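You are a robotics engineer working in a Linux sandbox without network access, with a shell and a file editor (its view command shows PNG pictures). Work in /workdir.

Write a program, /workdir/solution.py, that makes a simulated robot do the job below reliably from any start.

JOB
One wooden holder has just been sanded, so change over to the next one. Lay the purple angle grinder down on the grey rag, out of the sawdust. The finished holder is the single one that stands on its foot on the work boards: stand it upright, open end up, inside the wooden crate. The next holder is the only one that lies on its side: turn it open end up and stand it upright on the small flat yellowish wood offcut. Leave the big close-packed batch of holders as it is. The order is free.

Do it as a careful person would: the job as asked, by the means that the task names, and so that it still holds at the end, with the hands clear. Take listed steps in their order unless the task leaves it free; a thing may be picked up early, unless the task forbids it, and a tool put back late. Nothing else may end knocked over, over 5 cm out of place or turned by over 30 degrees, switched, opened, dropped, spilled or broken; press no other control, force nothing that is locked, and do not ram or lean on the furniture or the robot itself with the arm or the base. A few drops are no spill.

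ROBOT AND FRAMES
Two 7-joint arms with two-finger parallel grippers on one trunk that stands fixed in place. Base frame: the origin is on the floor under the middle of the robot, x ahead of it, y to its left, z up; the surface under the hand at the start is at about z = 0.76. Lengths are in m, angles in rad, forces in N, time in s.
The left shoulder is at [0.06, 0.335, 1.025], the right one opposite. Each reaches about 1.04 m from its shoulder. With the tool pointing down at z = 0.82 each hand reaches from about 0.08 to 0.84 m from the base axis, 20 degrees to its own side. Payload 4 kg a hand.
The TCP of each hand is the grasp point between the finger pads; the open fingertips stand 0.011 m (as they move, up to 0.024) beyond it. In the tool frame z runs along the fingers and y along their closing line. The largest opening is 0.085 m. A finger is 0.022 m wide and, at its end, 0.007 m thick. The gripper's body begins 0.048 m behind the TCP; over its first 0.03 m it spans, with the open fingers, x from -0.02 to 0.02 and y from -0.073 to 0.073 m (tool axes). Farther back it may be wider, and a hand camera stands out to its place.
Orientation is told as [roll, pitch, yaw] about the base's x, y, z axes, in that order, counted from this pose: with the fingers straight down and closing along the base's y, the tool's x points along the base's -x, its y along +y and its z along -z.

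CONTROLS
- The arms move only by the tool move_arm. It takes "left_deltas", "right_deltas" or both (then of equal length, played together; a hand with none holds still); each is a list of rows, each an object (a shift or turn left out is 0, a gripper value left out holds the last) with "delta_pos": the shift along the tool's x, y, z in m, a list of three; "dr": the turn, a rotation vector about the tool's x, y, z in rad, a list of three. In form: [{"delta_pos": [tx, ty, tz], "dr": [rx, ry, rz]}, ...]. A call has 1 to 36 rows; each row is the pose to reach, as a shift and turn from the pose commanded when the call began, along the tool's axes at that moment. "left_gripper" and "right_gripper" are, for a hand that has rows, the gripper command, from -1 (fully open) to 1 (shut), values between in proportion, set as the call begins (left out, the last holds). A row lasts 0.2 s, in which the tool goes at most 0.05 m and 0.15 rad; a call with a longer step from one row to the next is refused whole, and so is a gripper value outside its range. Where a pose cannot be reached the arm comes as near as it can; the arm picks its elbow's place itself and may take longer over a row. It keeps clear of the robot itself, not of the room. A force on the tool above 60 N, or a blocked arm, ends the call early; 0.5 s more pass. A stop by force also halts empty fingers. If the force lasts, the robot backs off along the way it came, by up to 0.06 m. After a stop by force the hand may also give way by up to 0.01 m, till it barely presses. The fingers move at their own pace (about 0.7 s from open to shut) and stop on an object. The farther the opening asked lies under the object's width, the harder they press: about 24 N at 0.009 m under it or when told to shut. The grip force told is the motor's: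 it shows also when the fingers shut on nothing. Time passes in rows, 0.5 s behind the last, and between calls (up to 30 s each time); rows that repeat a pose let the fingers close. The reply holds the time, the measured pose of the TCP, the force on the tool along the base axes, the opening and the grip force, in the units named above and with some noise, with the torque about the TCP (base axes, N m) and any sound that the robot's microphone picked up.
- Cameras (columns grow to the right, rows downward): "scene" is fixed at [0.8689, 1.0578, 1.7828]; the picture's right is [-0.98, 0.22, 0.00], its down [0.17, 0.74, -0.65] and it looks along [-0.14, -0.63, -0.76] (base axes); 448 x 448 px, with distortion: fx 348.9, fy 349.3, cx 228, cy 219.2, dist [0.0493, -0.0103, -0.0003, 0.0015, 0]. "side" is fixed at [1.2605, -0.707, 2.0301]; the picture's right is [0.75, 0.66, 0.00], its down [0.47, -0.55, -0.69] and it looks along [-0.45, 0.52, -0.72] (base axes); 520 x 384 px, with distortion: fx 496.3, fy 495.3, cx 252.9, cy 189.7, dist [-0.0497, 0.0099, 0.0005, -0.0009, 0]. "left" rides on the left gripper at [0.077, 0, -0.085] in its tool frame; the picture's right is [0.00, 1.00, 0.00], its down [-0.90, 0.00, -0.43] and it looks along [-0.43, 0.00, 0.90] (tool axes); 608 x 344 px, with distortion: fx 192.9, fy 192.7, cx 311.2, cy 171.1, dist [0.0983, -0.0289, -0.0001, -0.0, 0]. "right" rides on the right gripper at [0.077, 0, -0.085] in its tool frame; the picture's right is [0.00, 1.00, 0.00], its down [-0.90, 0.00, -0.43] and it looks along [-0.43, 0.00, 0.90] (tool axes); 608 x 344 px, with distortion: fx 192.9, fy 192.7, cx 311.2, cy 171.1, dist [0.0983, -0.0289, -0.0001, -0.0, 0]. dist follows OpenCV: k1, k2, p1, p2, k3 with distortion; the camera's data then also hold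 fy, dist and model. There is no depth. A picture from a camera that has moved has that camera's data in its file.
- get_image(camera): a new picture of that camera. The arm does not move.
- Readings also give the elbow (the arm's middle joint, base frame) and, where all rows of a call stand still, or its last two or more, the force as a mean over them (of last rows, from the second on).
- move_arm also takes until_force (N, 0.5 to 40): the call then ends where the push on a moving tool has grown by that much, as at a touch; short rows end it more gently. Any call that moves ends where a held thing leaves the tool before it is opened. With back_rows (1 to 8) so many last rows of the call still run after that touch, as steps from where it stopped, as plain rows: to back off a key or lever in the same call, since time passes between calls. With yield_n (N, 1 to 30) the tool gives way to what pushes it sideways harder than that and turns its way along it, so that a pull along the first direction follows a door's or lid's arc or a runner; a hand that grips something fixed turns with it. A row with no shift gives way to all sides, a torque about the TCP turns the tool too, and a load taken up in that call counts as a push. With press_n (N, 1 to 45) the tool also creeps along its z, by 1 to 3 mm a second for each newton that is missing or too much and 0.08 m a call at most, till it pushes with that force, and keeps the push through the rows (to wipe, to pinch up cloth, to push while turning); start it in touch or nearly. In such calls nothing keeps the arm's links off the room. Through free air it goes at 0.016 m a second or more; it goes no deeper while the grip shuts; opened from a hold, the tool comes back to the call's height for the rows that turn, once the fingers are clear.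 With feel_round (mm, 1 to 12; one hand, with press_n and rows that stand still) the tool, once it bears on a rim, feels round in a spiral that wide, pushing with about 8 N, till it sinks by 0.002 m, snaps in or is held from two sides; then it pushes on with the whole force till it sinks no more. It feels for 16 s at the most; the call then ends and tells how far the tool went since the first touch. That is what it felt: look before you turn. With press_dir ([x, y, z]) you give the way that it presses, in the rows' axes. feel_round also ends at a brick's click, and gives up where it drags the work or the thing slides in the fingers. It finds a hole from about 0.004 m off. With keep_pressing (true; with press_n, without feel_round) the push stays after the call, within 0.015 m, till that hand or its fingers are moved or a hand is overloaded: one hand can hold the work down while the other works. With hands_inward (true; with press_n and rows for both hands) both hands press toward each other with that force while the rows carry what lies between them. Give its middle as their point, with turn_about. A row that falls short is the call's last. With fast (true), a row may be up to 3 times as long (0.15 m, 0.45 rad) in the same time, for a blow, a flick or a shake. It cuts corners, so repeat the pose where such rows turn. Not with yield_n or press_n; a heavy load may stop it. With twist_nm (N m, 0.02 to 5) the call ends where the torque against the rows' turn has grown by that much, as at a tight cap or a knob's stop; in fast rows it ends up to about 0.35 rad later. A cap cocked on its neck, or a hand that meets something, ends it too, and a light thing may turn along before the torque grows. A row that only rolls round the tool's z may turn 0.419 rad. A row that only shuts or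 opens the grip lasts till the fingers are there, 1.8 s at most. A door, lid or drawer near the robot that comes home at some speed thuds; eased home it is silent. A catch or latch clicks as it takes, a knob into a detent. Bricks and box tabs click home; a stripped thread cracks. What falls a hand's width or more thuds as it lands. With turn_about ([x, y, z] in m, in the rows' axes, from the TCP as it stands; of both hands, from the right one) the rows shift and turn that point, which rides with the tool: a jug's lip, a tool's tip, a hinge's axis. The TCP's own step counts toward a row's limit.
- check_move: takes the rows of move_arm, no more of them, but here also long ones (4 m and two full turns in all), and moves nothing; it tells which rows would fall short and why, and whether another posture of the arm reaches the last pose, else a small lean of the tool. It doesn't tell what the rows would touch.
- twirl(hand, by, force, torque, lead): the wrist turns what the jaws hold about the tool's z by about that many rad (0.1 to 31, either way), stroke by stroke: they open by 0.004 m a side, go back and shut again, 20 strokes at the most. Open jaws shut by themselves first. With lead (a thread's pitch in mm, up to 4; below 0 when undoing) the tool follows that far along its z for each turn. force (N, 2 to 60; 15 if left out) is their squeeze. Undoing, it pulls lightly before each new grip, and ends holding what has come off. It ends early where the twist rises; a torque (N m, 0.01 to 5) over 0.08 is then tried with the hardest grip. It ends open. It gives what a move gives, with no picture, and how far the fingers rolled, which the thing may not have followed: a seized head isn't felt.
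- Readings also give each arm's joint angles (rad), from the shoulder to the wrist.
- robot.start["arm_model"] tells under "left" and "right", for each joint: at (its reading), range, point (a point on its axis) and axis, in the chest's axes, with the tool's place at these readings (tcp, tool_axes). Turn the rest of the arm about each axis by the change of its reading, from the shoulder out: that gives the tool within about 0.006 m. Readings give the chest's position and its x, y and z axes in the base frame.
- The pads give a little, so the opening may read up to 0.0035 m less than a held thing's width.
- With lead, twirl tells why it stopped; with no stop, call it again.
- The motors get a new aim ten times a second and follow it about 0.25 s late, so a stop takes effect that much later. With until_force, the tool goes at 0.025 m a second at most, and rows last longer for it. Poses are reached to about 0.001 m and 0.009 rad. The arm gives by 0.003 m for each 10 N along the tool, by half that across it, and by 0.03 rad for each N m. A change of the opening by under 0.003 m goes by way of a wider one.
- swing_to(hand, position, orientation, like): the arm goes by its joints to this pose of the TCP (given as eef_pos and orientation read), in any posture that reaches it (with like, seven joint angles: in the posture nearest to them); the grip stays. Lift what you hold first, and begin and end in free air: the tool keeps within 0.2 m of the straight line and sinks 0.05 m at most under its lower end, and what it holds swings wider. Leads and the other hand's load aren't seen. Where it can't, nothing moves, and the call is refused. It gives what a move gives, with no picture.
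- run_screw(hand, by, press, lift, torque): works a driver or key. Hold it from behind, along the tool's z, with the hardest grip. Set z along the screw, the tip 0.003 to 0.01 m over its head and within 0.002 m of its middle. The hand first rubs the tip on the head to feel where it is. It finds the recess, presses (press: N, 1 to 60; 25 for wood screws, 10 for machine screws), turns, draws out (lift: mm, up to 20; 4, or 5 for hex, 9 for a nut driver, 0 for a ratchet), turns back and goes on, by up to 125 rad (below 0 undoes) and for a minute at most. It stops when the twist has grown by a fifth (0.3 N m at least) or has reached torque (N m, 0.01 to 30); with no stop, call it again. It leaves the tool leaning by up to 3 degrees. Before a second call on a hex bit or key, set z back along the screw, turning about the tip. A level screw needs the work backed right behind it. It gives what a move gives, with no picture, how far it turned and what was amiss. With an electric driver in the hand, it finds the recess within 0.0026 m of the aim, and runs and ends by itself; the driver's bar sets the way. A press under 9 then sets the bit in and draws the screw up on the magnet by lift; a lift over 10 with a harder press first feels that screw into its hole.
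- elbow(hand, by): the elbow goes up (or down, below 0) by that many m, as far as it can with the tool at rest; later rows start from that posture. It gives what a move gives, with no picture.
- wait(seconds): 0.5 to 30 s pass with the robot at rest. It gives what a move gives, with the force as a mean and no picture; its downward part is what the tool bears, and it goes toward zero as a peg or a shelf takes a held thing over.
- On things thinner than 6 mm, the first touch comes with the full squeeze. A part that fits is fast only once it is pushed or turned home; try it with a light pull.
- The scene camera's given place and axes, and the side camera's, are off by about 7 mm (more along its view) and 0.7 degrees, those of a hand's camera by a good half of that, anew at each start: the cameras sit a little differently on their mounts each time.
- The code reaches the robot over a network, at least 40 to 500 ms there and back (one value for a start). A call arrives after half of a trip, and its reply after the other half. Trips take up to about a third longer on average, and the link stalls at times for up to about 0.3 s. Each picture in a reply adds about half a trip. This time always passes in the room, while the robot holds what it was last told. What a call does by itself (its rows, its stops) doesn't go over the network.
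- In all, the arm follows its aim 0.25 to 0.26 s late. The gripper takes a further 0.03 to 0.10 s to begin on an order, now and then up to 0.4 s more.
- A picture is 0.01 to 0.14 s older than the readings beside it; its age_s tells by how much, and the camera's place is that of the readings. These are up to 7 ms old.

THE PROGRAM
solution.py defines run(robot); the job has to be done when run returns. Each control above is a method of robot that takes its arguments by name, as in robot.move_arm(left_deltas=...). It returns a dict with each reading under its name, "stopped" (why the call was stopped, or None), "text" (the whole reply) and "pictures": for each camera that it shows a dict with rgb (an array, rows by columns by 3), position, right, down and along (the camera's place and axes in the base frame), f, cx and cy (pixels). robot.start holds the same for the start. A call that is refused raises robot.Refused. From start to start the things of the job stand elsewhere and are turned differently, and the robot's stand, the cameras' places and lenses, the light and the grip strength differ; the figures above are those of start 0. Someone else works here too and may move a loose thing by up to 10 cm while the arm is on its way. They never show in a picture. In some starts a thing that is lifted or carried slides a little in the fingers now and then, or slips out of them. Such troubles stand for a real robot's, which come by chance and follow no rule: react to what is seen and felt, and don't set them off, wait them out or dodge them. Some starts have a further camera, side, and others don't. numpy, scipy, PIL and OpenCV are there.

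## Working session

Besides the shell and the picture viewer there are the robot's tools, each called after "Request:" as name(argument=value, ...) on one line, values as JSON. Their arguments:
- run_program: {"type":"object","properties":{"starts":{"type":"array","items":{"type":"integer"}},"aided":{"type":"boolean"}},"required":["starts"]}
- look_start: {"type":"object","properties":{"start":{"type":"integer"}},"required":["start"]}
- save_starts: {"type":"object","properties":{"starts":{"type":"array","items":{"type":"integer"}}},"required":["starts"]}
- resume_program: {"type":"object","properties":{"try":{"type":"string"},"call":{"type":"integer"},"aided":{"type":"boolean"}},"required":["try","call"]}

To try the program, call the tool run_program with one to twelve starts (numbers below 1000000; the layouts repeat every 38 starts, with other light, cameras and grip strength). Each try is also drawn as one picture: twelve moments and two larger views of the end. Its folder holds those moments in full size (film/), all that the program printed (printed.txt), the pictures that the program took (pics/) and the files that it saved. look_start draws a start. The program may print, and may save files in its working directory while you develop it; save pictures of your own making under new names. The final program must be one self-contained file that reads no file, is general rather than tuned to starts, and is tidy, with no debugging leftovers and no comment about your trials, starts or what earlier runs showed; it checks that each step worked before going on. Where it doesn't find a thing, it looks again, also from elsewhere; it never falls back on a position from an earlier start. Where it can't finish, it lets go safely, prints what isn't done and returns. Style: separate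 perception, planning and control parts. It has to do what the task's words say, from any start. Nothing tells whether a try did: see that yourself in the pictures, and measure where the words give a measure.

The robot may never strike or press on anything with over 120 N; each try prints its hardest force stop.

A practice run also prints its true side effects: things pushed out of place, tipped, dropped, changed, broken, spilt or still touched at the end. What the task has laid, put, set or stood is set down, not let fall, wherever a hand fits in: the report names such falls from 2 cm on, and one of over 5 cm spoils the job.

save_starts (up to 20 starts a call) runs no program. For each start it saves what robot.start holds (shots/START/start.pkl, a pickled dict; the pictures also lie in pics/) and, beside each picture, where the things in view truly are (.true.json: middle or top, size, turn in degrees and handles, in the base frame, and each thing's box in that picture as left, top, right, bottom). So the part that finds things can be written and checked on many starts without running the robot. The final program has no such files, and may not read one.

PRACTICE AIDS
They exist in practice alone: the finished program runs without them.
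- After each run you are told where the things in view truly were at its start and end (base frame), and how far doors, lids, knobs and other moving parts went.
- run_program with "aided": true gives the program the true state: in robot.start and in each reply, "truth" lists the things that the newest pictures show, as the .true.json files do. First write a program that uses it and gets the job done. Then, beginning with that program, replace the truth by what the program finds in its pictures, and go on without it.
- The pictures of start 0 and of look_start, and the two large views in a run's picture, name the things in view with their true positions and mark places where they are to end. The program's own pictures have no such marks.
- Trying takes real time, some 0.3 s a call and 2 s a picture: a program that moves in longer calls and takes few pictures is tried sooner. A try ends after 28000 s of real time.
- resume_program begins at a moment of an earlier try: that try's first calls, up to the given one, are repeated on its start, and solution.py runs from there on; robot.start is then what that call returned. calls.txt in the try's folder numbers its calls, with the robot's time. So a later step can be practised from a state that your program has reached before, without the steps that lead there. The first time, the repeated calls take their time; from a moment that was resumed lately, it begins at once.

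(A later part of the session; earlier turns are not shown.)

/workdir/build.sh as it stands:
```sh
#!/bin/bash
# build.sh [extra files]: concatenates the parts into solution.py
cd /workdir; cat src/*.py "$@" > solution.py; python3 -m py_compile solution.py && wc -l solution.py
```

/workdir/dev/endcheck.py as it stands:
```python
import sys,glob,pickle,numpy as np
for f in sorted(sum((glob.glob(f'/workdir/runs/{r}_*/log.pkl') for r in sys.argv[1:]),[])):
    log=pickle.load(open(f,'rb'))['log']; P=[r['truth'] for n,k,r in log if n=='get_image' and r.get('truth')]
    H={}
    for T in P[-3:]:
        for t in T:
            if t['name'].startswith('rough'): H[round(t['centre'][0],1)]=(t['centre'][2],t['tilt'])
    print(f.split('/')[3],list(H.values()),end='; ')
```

Request:
run_program(starts=[81,114,58,76,22,31], aided=true)

```text
start 81: the program ran to its end; ended at 738 s after 408 calls; force stops 0; side effects: none; picture: runs/031_start81/film.png
truly, at the start (base frame, m): angle grinder middle [0.764, -0.038, 0.816], turned -4.0 degrees; grey rag middle [0.6, 0.189, 0.795]; rough wooden holder middle [0.897, 0.29, 0.841], turned -140.0 degrees; crate top [0.664, 0.545, 0.794], turned 176.0 degrees; rough wooden holder middle [0.635, 0.82, 0.814], turned -160.0 degrees; wood offcut middle [0.375, 0.643, 0.793], turned 64.0 degrees; sanded wooden holder middle [0.529, -0.461, 0.819], turned -180.0 degrees; sanded wooden holder middle [0.453, -0.454, 0.819], turned 91.0 degrees; sanded wooden holder middle [0.605, -0.452, 0.819], turned -90.0 degrees; sanded wooden holder middle [0.533, -0.537, 0.819], turned -90.0 degrees; sanded wooden holder middle [0.453, -0.374, 0.819], turned 179.0 degrees; sanded wooden holder middle [0.456, -0.535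, 0.819], turned 0.0 degrees; sanded wooden holder middle [0.611, -0.533, 0.819], turned 0.0 degrees; sanded wooden holder middle [0.381, -0.44, 0.819], turned -89.0 degrees; sanded wooden holder middle [0.384, -0.526, 0.819], turned 0.0 degrees; sanded wooden holder middle [0.687, -0.456, 0.819], turned -90.0 degrees
truly, at the end (base frame, m): angle grinder middle [0.593, 0.186, 0.816], turned 44.0 degrees; grey rag middle [0.597, 0.19, 0.789]; rough wooden holder middle [0.699, 0.504, 0.853], turned -38.0 degrees; crate top [0.664, 0.545, 0.794], turned 176.0 degrees; rough wooden holder middle [0.376, 0.64, 0.863], turned 63.0 degrees; wood offcut middle [0.375, 0.643, 0.793], turned 64.0 degrees; sanded wooden holder middle [0.453, -0.454, 0.819], turned 91.0 degrees; sanded wooden holder middle [0.381, -0.44, 0.819], turned -89.0 degrees; sanded wooden holder middle [0.456, -0.535, 0.819], turned 0.0 degrees; sanded wooden holder middle [0.529, -0.461, 0.819], turned -180.0 degrees; sanded wooden holder middle [0.453, -0.374, 0.819], turned 179.0 degrees; sanded wooden holder middle [0.384, -0.526, 0.819], turned 0.0 degrees; sanded wooden holder middle [0.533, -0.537, 0.819], turned -90.0 degrees; sanded wooden holder middle [0.461, -0.613, 0.819], turned -91.0 degrees; sanded wooden holder middle [0.605, -0.452, 0.819], turned -90.0 degrees; wooden crate middle [0.664, 0.545, 0.887], turned 176.0 degrees
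truly, parts that move: sanding pad turns from 0 (shut) to 360 (open) degrees: -0 at the start, -88.1 to 0.4 on the way, -88 at the end; grinder switch slides from 0 (shut) to 12 (open) mm: -0 at the start, -0 to -0 on the way, -0 at the end; speed dial turns from 0 (shut) to 180 (open) degrees: 90 at the start, 90 to 90 on the way, 90 at the end; spindle lock button slides from 0 (shut) to 4 (open) mm: -0 at the start, -0 to -0 on the way, -0 at the end
41 Trouble with standing the finished holder in the crate: the finished holder is no longer where it was.
76    STOP 76 move_arm stopped in row 8 (left hand): the held thing left the tool; the commanded pose is now the measured one
76 Trouble with standing the finished holder in the crate: the arm was stopped: stopped in row 8 (left hand): the held thing left the tool; the commanded pose is now the measured one.
110    STOP 110 move_arm stopped in row 8 (left hand): the held thing left the tool; the commanded pose is now the measured one
110 Trouble with standing the finished holder in the crate: the arm was stopped: stopped in row 8 (left hand): the held thing left the tool; the commanded pose is now the measured one.
154 Trouble with standing the finished holder in the crate: the holder did not meet its support where it should.

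start 114: the program ran to its end; ended at 1003 s after 572 calls; force stops 0; side effects: none; picture: runs/031_start114/film.png
truly, at the start (base frame, m): angle grinder middle [0.764, -0.038, 0.816], turned -4.0 degrees; grey rag middle [0.6, 0.189, 0.795]; rough wooden holder middle [1.019, 0.22, 0.841], turned -29.0 degrees; crate top [0.883, 0.653, 0.794], turned 83.0 degrees; rough wooden holder middle [0.635, 0.82, 0.814], turned -160.0 degrees; wood offcut middle [0.509, 0.427, 0.793], turned -111.0 degrees; sanded wooden holder middle [0.381, -0.44, 0.819], turned -89.0 degrees; sanded wooden holder middle [0.453, -0.454, 0.819], turned 91.0 degrees; sanded wooden holder middle [0.453, -0.374, 0.819], turned 179.0 degrees; sanded wooden holder middle [0.384, -0.526, 0.819], turned 0.0 degrees; sanded wooden holder middle [0.456, -0.535, 0.819], turned 0.0 degrees; sanded wooden holder middle [0.529, -0.461, 0.819], turned -180.0 degrees; sanded wooden holder middle [0.388, -0.607, 0.819], turned -90.0 degrees; sanded wooden holder middle [0.533, -0.537, 0.819], turned -90.0 degrees; sanded wooden holder middle [0.461, -0.613, 0.819], turned -91.0 degrees; sanded wooden holder middle [0.605, -0.452, 0.819], turned -90.0 degrees
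truly, at the end (base frame, m): angle grinder middle [0.6, 0.185, 0.816], turned 47.0 degrees; grey rag middle [0.598, 0.188, 0.79]; rough wooden holder middle [0.874, 0.673, 0.853], turned 64.0 degrees; crate top [0.874, 0.651, 0.794], turned 85.0 degrees; rough wooden holder middle [0.509, 0.43, 0.863], turned 158.0 degrees; wood offcut middle [0.509, 0.427, 0.793], turned -111.0 degrees; sanded wooden holder middle [0.453, -0.454, 0.819], turned 91.0 degrees; sanded wooden holder middle [0.381, -0.44, 0.819], turned -89.0 degrees; sanded wooden holder middle [0.456, -0.535, 0.819], turned 0.0 degrees; sanded wooden holder middle [0.529, -0.461, 0.819], turned -180.0 degrees; sanded wooden holder middle [0.453, -0.374, 0.819], turned 179.0 degrees; sanded wooden holder middle [0.384, -0.526, 0.819], turned 0.0 degrees; sanded wooden holder middle [0.533, -0.537, 0.819], turned -90.0 degrees; sanded wooden holder middle [0.461, -0.613, 0.819], turned -91.0 degrees; sanded wooden holder middle [0.605, -0.452, 0.819], turned -90.0 degrees; sanded wooden holder middle [0.388, -0.607, 0.819], turned -90.0 degrees
truly, parts that move: sanding pad turns from 0 (shut) to 360 (open) degrees: -0 at the start, -234.3 to -0 on the way, -234.3 at the end; grinder switch slides from 0 (shut) to 12 (open) mm: -0 at the start, -0 to -0 on the way, -0 at the end; speed dial turns from 0 (shut) to 180 (open) degrees: 90 at the start, 90 to 90 on the way, 90 at the end; spindle lock button slides from 0 (shut) to 4 (open) mm: -0 at the start, -0 to -0 on the way, -0 at the end
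78    STOP 78 move_arm stopped in row 13 (left hand): the held thing left the tool; the commanded pose is now the measured one
78    SOUND 78 heard thud
78 Trouble with standing the finished holder in the crate: the arm was stopped: stopped in row 13 (left hand): the held thing left the tool; the commanded pose is now the measured one.
210    SOUND 210 heard thud
212    STOP 212 move_arm stopped in row 1 (left hand): the held thing left the tool; the commanded pose is now the measured one
212 Trouble with standing the finished holder in the crate: the arm was stopped: stopped in row 1 (left hand): the held thing left the tool; the commanded pose is now the measured one.
383    STOP 383 move_arm stopped in row 11 (left hand): the held thing left the tool; the commanded pose is now the measured one
383 Trouble with standing the next holder on the offcut: the arm was stopped: stopped in row 11 (left hand): the held thing left the tool; the commanded pose is now the measured one.

start 58: the program ran to its end; ended at 666 s after 419 calls; force stops 0; side effects: none; picture: runs/031_start58/film.png
truly, at the start (base frame, m): angle grinder middle [0.764, -0.037, 0.816], turned -4.0 degrees; grey rag middle [0.6, 0.189, 0.795]; rough wooden holder middle [0.901, 0.11, 0.841], turned 68.0 degrees; crate top [0.933, 0.705, 0.794], turned 4.0 degrees; rough wooden holder middle [0.635, 0.82, 0.814], turned -160.0 degrees; wood offcut middle [0.552, 0.607, 0.793], turned 123.0 degrees; speed dial middle [0.689, -0.068, 0.807], turned to 90.0 degrees (shut 0.0, open 180.0); grinder switch middle [0.798, -0.046, 0.85], slid to -0.0 (shut 0.0, open 0.012)
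truly, at the end (base frame, m): angle grinder middle [0.603, 0.187, 0.816], turned 42.0 degrees; grey rag middle [0.598, 0.189, 0.79]; rough wooden holder middle [0.929, 0.744, 0.853], turned 43.0 degrees; crate top [0.933, 0.705, 0.794], turned 4.0 degrees; rough wooden holder middle [0.553, 0.606, 0.863], turned 47.0 degrees; wood offcut middle [0.552, 0.607, 0.793], turned 123.0 degrees; sanded wooden holder middle [0.453, -0.454, 0.819], turned 91.0 degrees; sanded wooden holder middle [0.381, -0.44, 0.819], turned -89.0 degrees; sanded wooden holder middle [0.456, -0.535, 0.819], turned 0.0 degrees; sanded wooden holder middle [0.529, -0.461, 0.819], turned -180.0 degrees; sanded wooden holder middle [0.453, -0.374, 0.819], turned 179.0 degrees; sanded wooden holder middle [0.384, -0.526, 0.819], turned 0.0 degrees; sanded wooden holder middle [0.533, -0.537, 0.819], turned -90.0 degrees; sanded wooden holder middle [0.461, -0.613, 0.819], turned -91.0 degrees; sanded wooden holder middle [0.605, -0.452, 0.819], turned -90.0 degrees; sanded wooden holder middle [0.388, -0.607, 0.819], turned -90.0 degrees
truly, parts that move: speed dial turns from 0 (shut) to 180 (open) degrees: 90 at the start, 90 to 90 on the way, 90 at the end; grinder switch slides from 0 (shut) to 12 (open) mm: -0 at the start, -0 to -0 on the way, -0 at the end; sanding pad turns from 0 (shut) to 360 (open) degrees: -0 at the start, -157.1 to 0.1 on the way, -157.1 at the end; spindle lock button slides from 0 (shut) to 4 (open) mm: -0 at the start, -0 to -0 on the way, -0 at the end
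56    STOP 56 move_arm stopped in row 13 (left hand): the held thing left the tool; the commanded pose is now the measured one
56    SOUND 56 heard thud
56 Trouble with standing the finished holder in the crate: the arm was stopped: stopped in row 13 (left hand): the held thing left the tool; the commanded pose is now the measured one.
163 Trouble with standing the finished holder in the crate: the holder has slid to the ends of the fingers.

start 76: the program ran to its end; ended at 841 s after 453 calls; force stops 0; side effects: none; picture: runs/031_start76/film.png
truly, at the start (base frame, m): angle grinder middle [0.764, -0.038, 0.816], turned -4.0 degrees; grey rag middle [0.6, 0.189, 0.795]; rough wooden holder middle [1.019, 0.22, 0.841], turned -29.0 degrees; crate top [0.883, 0.653, 0.794], turned 83.0 degrees; rough wooden holder middle [0.635, 0.82, 0.814], turned -160.0 degrees; wood offcut middle [0.509, 0.427, 0.793], turned -111.0 degrees; sanded wooden holder middle [0.381, -0.44, 0.819], turned -89.0 degrees; sanded wooden holder middle [0.453, -0.454, 0.819], turned 91.0 degrees; sanded wooden holder middle [0.453, -0.374, 0.819], turned 179.0 degrees; sanded wooden holder middle [0.384, -0.526, 0.819], turned 0.0 degrees; sanded wooden holder middle [0.456, -0.535, 0.819], turned 0.0 degrees; sanded wooden holder middle [0.529, -0.461, 0.819], turned -180.0 degrees; sanded wooden holder middle [0.388, -0.607, 0.819], turned -90.0 degrees; sanded wooden holder middle [0.533, -0.537, 0.819], turned -90.0 degrees; sanded wooden holder middle [0.461, -0.613, 0.819], turned -91.0 degrees; sanded wooden holder middle [0.605, -0.452, 0.819], turned -90.0 degrees
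truly, at the end (base frame, m): angle grinder middle [0.598, 0.179, 0.816], turned 42.0 degrees; grey rag middle [0.597, 0.188, 0.79]; rough wooden holder middle [0.893, 0.589, 0.853], turned -73.0 degrees; crate top [0.883, 0.653, 0.794], turned 83.0 degrees; rough wooden holder middle [0.51, 0.426, 0.863], turned 159.0 degrees; wood offcut middle [0.511, 0.429, 0.793], turned -113.0 degrees; sanded wooden holder middle [0.453, -0.454, 0.819], turned 91.0 degrees; sanded wooden holder middle [0.381, -0.44, 0.819], turned -89.0 degrees; sanded wooden holder middle [0.456, -0.535, 0.819], turned 0.0 degrees; sanded wooden holder middle [0.529, -0.461, 0.819], turned -180.0 degrees; sanded wooden holder middle [0.453, -0.374, 0.819], turned 179.0 degrees; sanded wooden holder middle [0.384, -0.526, 0.819], turned 0.0 degrees; sanded wooden holder middle [0.533, -0.537, 0.819], turned -90.0 degrees; sanded wooden holder middle [0.461, -0.613, 0.819], turned -91.0 degrees; sanded wooden holder middle [0.605, -0.452, 0.819], turned -90.0 degrees; sanded wooden holder middle [0.388, -0.607, 0.819], turned -90.0 degrees
truly, parts that move: sanding pad turns from 0 (shut) to 360 (open) degrees: -0 at the start, -152.6 to 0.1 on the way, -152.6 at the end; grinder switch slides from 0 (shut) to 12 (open) mm: -0 at the start, -0 to -0 on the way, -0 at the end; speed dial turns from 0 (shut) to 180 (open) degrees: 90 at the start, 90 to 90 on the way, 90 at the end; spindle lock button slides from 0 (shut) to 4 (open) mm: -0 at the start, -0 to -0 on the way, -0 at the end
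55 Trouble with standing the finished holder in the crate: the holder cannot be put there as it is held.
121    STOP 121 move_arm stopped in row 7 (left hand): the held thing left the tool; the commanded pose is now the measured one
121    SOUND 121 heard thud, thud
121 Trouble with standing the finished holder in the crate: the arm was stopped: stopped in row 7 (left hand): the held thing left the tool; the commanded pose is now the measured one.

start 22: the program ran to its end; ended at 562 s after 371 calls; force stops 0; side effects: none; picture: runs/031_start22/film.png
truly, at the start (base frame, m): angle grinder middle [0.814, -0.038, 0.816], turned -4.0 degrees; grey rag middle [0.65, 0.189, 0.795]; rough wooden holder middle [0.928, 0.226, 0.841], turned -32.0 degrees; crate top [0.911, 0.599, 0.794], turned -92.0 degrees; rough wooden holder middle [0.685, 0.82, 0.814], turned -160.0 degrees; wood offcut middle [0.428, 0.756, 0.793], turned -27.0 degrees; speed dial middle [0.739, -0.068, 0.807], turned to 90.0 degrees (shut 0.0, open 180.0)
truly, at the end (base frame, m): angle grinder middle [0.648, 0.172, 0.817], turned 45.0 degrees; grey rag middle [0.65, 0.189, 0.79]; rough wooden holder middle [0.929, 0.558, 0.853], turned 32.0 degrees; crate top [0.911, 0.599, 0.794], turned -92.0 degrees; rough wooden holder middle [0.431, 0.751, 0.863], turned -154.0 degrees; wood offcut middle [0.428, 0.756, 0.793], turned -27.0 degrees; sanded wooden holder middle [0.431, -0.44, 0.819], turned -89.0 degrees; sanded wooden holder middle [0.503, -0.454, 0.819], turned 91.0 degrees; sanded wooden holder middle [0.434, -0.526, 0.819], turned 0.0 degrees; sanded wooden holder middle [0.506, -0.535, 0.819], turned 0.0 degrees; sanded wooden holder middle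 [0.503, -0.374, 0.819], turned 179.0 degrees; sanded wooden holder middle [0.579, -0.461, 0.819], turned -180.0 degrees; sanded wooden holder middle [0.438, -0.607, 0.819], turned -90.0 degrees; sanded wooden holder middle [0.583, -0.537, 0.819], turned -90.0 degrees; sanded wooden holder middle [0.511, -0.613, 0.819], turned -91.0 degrees; sanded wooden holder middle [0.655, -0.452, 0.819], turned -90.0 degrees
truly, parts that move: speed dial turns from 0 (shut) to 180 (open) degrees: 90 at the start, 90 to 90 on the way, 90 at the end; sanding pad turns from 0 (shut) to 360 (open) degrees: -0 at the start, -195.8 to 0.9 on the way, -195.4 at the end; grinder switch slides from 0 (shut) to 12 (open) mm: -0 at the start, -0 to -0 on the way, -0 at the end; spindle lock button slides from 0 (shut) to 4 (open) mm: -0 at the start, -0 to -0 on the way, -0 at the end
66    STOP 66 move_arm stopped in row 8 (left hand): the held thing left the tool; the commanded pose is now the measured one
66 Trouble with standing the finished holder in the crate: the arm was stopped: stopped in row 8 (left hand): the held thing left the tool; the commanded pose is now the measured one.
179    STOP 179 move_arm stopped in row 4 (left hand): the held thing left the tool; the commanded pose is now the measured one
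179 Trouble with standing the next holder on the offcut: the arm was stopped: stopped in row 4 (left hand): the held thing left the tool; the commanded pose is now the measured one.

start 31: the program ran to its end; ended at 763 s after 449 calls; force stops 0; side effects: none; picture: runs/031_start31/film.png
truly, at the start (base frame, m): angle grinder middle [0.764, -0.038, 0.816], turned -4.0 degrees; grey rag middle [0.6, 0.189, 0.795]; rough wooden holder middle [1.006, 0.029, 0.841], turned -8.0 degrees; crate top [0.996, 0.691, 0.794], turned -175.0 degrees; rough wooden holder middle [0.635, 0.82, 0.814], turned -160.0 degrees; wood offcut middle [0.348, 0.721, 0.793], turned 159.0 degrees; sanded wooden holder middle [0.529, -0.461, 0.819], turned -180.0 degrees; sanded wooden holder middle [0.453, -0.454, 0.819], turned 91.0 degrees; sanded wooden holder middle [0.605, -0.452, 0.819], turned -90.0 degrees; sanded wooden holder middle [0.533, -0.537, 0.819], turned -90.0 degrees; sanded wooden holder middle [0.453, -0.374, 0.819], turned 179.0 degrees; sanded wooden holder middle [0.456, -0.535, 0.819], turned 0.0 degrees; sanded wooden holder middle [0.611, -0.533, 0.819], turned 0.0 degrees; sanded wooden holder middle [0.381, -0.44, 0.819], turned -89.0 degrees; sanded wooden holder middle [0.384, -0.526, 0.819], turned 0.0 degrees; sanded wooden holder middle [0.687, -0.456, 0.819], turned -90.0 degrees
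truly, at the end (base frame, m): angle grinder middle [0.597, 0.183, 0.816], turned 46.0 degrees; grey rag middle [0.598, 0.189, 0.79]; rough wooden holder middle [0.989, 0.733, 0.853], turned -141.0 degrees; crate top [0.992, 0.693, 0.794], turned -173.0 degrees; rough wooden holder middle [0.348, 0.72, 0.863], turned -141.0 degrees; wood offcut middle [0.348, 0.721, 0.793], turned 159.0 degrees; sanded wooden holder middle [0.453, -0.454, 0.819], turned 91.0 degrees; sanded wooden holder middle [0.381, -0.44, 0.819], turned -89.0 degrees; sanded wooden holder middle [0.456, -0.535, 0.819], turned 0.0 degrees; sanded wooden holder middle [0.529, -0.461, 0.819], turned -180.0 degrees; sanded wooden holder middle [0.453, -0.374, 0.819], turned 179.0 degrees; sanded wooden holder middle [0.384, -0.526, 0.819], turned 0.0 degrees; sanded wooden holder middle [0.533, -0.537, 0.819], turned -90.0 degrees; sanded wooden holder middle [0.461, -0.613, 0.819], turned -91.0 degrees; sanded wooden holder middle [0.605, -0.452, 0.819], turned -90.0 degrees; sanded wooden holder middle [0.388, -0.607, 0.819], turned -90.0 degrees
truly, parts that move: sanding pad turns from 0 (shut) to 360 (open) degrees: -0 at the start, -4.1 to 0.2 on the way, -4.1 at the end; grinder switch slides from 0 (shut) to 12 (open) mm: -0 at the start, -0 to -0 on the way, -0 at the end; speed dial turns from 0 (shut) to 180 (open) degrees: 90 at the start, 90 to 90 on the way, 90 at the end; spindle lock button slides from 0 (shut) to 4 (open) mm: -0 at the start, -0 to -0 on the way, -0 at the end
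91    STOP 91 move_arm stopped in row 19 (left hand): the held thing left the tool; the commanded pose is now the measured one
91    SOUND 91 heard thud
91 Trouble with standing the finished holder in the crate: the arm was stopped: stopped in row 19 (left hand): the held thing left the tool; the commanded pose is now the measured one.
175    STOP 175 move_arm stopped in row 14 (left hand): the held thing left the tool; the commanded pose is now the measured one
175    SOUND 175 heard thud
175 Trouble with standing the finished holder in the crate: the arm was stopped: stopped in row 14 (left hand): the held thing left the tool; the commanded pose is now the measured one.
```

```bash
cd /workdir && python3 dev/endcheck.py 031 2>&1 | tail -8; ./build.sh && awk 'length>120{print FILENAME": "FNR}' solution.py; python3 -m pyflakes solution.py 2>&1 | head; grep -n "open(\|pickle\|truth\|aided" solution.py; diff /tmp/solution_clean_028.py solution.py | grep '^>' | cut -c3-; cp solution.py /tmp/solution_clean_032.py
```

```text
031_start114 [(0.853, 0), (0.863, 0)]; 031_start22 [(0.853, 0), (0.863, 0)]; 031_start31 [(0.853, 0), (0.863, 0)]; 031_start58 [(0.853, 0), (0.863, 0)]; 031_start76 [(0.853, 0), (0.863, 0)]; 031_start81 [(0.853, 0), (0.863, 0)]; 2603 solution.py
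python3.13: No module named pyflakes
HOLDER_SCREEN = np.array([(0.0, 0.0, along, 0.055) for along in (-0.04, 0.0, 0.04)])


    """The bench from above, without the holders. Views agree on bare boards, and disagree on what is raised."""
    def __init__(self, views, ground, crate, holders):
        views = [view.screened(np.vstack([balls_in(holder, HOLDER_SCREEN) for holder in holders])) for view in views]
        unseen = (count < 2) & (np.min([gap(grid.points(0), holder.p) for holder in holders], 0) > 0.10)
        bare = disc_mean((self.raised > 0.5) | unseen | ~self.top, 0.07, grid) < 0.06
    def way(self, start, goal, like, loaded):
        joints = np.linspace(first, last, 3 + int(np.abs(last - first).sum() / 0.05))
        return self.tools(self._without_swing(joints) if loaded else joints)

    def _without_swing(self, joints):
        """Rows of joint angles, with shoulder and elbow keeping the TCP on a straight line as the wrist turns."""
        steady, tools = joints.copy(), self.tools(joints)
        line = np.linspace(tools.p[0], tools.p[-1], len(joints))
        for _ in range(12):
            steady[1:-1, :4] = self.joints(self.within(tools.shifted(0.3 * (line - tools.p)), 0.01))[1:-1, :4]
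            tools = self.tools(steady)
        return steady if np.abs(np.diff(steady, axis=0)).max() < 0.25 else joints
def plan_route(reach, start, like, goal, balls, boxes, above, loaded):
    direct = reach.way(start, goal, like, loaded)
        legs = [straight(start, a), reach.way(a, b, like, loaded), straight(b, goal)]
    """What is carried is kept well inside the bench's edges, the more so the farther it would bounce if it slipped."""
    margin = scene.bench.margin(points)
    return 4 * ramp(margin, 0.20 + 0.4 * (points[..., 2] - scene.ground), 0.0) ** 2 + 6 * ramp(margin, 0.04, 0.0)
    heading = heading_of(tool.z + tool.R[:, 0])
                                                      deg(np.arange(-88, 89, 22)), deg((0, 20, 40, 55))):
        forward, across = level(heading + yaw), level(heading + yaw + np.pi / 2)
        options.append(Pose(tool.p + shift, turn(dip * across) @ turn(yaw * UP) @ tool.R))
        detours.append(4 * np.linalg.norm(shift) + 0.8 * yaw ** 2)
DEAD_END_COST = 20.0    # of a rest from which no single transfer leads on to the goal
    distance = gap(spots, reach.shoulder)
    cost = (tightness(room, 0.08, 0.16) + gap(spots, holder.p) + 3 * np.abs(distance - 0.58)
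            + 0.2 * brink_cost(scene, spots) + 3 * (distance > SAFE_REACH)
    return Places(poses, gap(poses.p, holder.p) + 0.5 * tightness(room, 0.05, 0.16) + brink_cost(scene, poses.p))
    for count in (12, 36):
        rests = resting_places(reach, scene, name, count)
        onward = holder_access(reach, rests.poses, GRIPS[gives], boxes, placing[gives])
        onward = np.min(onward + (place_cost + GRIP_COSTS)[gives], (1, 2))
        onward = np.minimum(onward, DEAD_END_COST + 10 * np.abs(gap(rests.poses.p, reach.shoulder) - 0.58))
        cost = (REGRIP_COST + pick_cost[takes] + holder_access(reach, rests.poses, GRIPS[takes], boxes, picking[takes])
                + (rests.costs + onward)[:, None, None])
        if min(cost.min(), direct) < DEAD_END_COST:
            break
def plan_drawing_in(reach, scene, tool, goal, balls, boxes):
    """A level move that brings a load away from the edges of the bench before it is raised towards the goal."""
    headings = reach.heading_to(tool.p) + deg(np.arange(0, 360, 20))
    brink = np.maximum(brink_cost(scene, ways.p + (goal.p - tool.p) * UP), brink_cost(scene, goal.p))
    cost = (tightness(room, min(room[0, 0], 0.02) - 0.002) + np.maximum(reach.cost(ways), reach.cost(tool).clip(max=9))
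            + brink + 3 * gap(ways.p, tool.p) + 12 * np.maximum(gap(ways.p, reach.shoulder) - SAFE_REACH, 0))
                self._follow(plan_route(self.reach, self.pose, self.joints, goal, balls, boxes, above, self.shut), pace)
        bench = BenchMap(views, ground, crate, holders)
        rag = find_rag(views, ground, crate, bench)
        if rag is None:
            raise Trouble("the rag is not seen")
            scene.bench = BenchMap(views, scene.ground, scene.crate, (scene.finished, scene.next))
        glance = plan_glance(arm.reach, arm.joints, self.scene, support, tool, balls, boxes)
        inner = plan_drawing_in(arm.reach, self.scene, arm.pose, glance, balls, boxes)
        self.travel(glance, pace=0.8)
```

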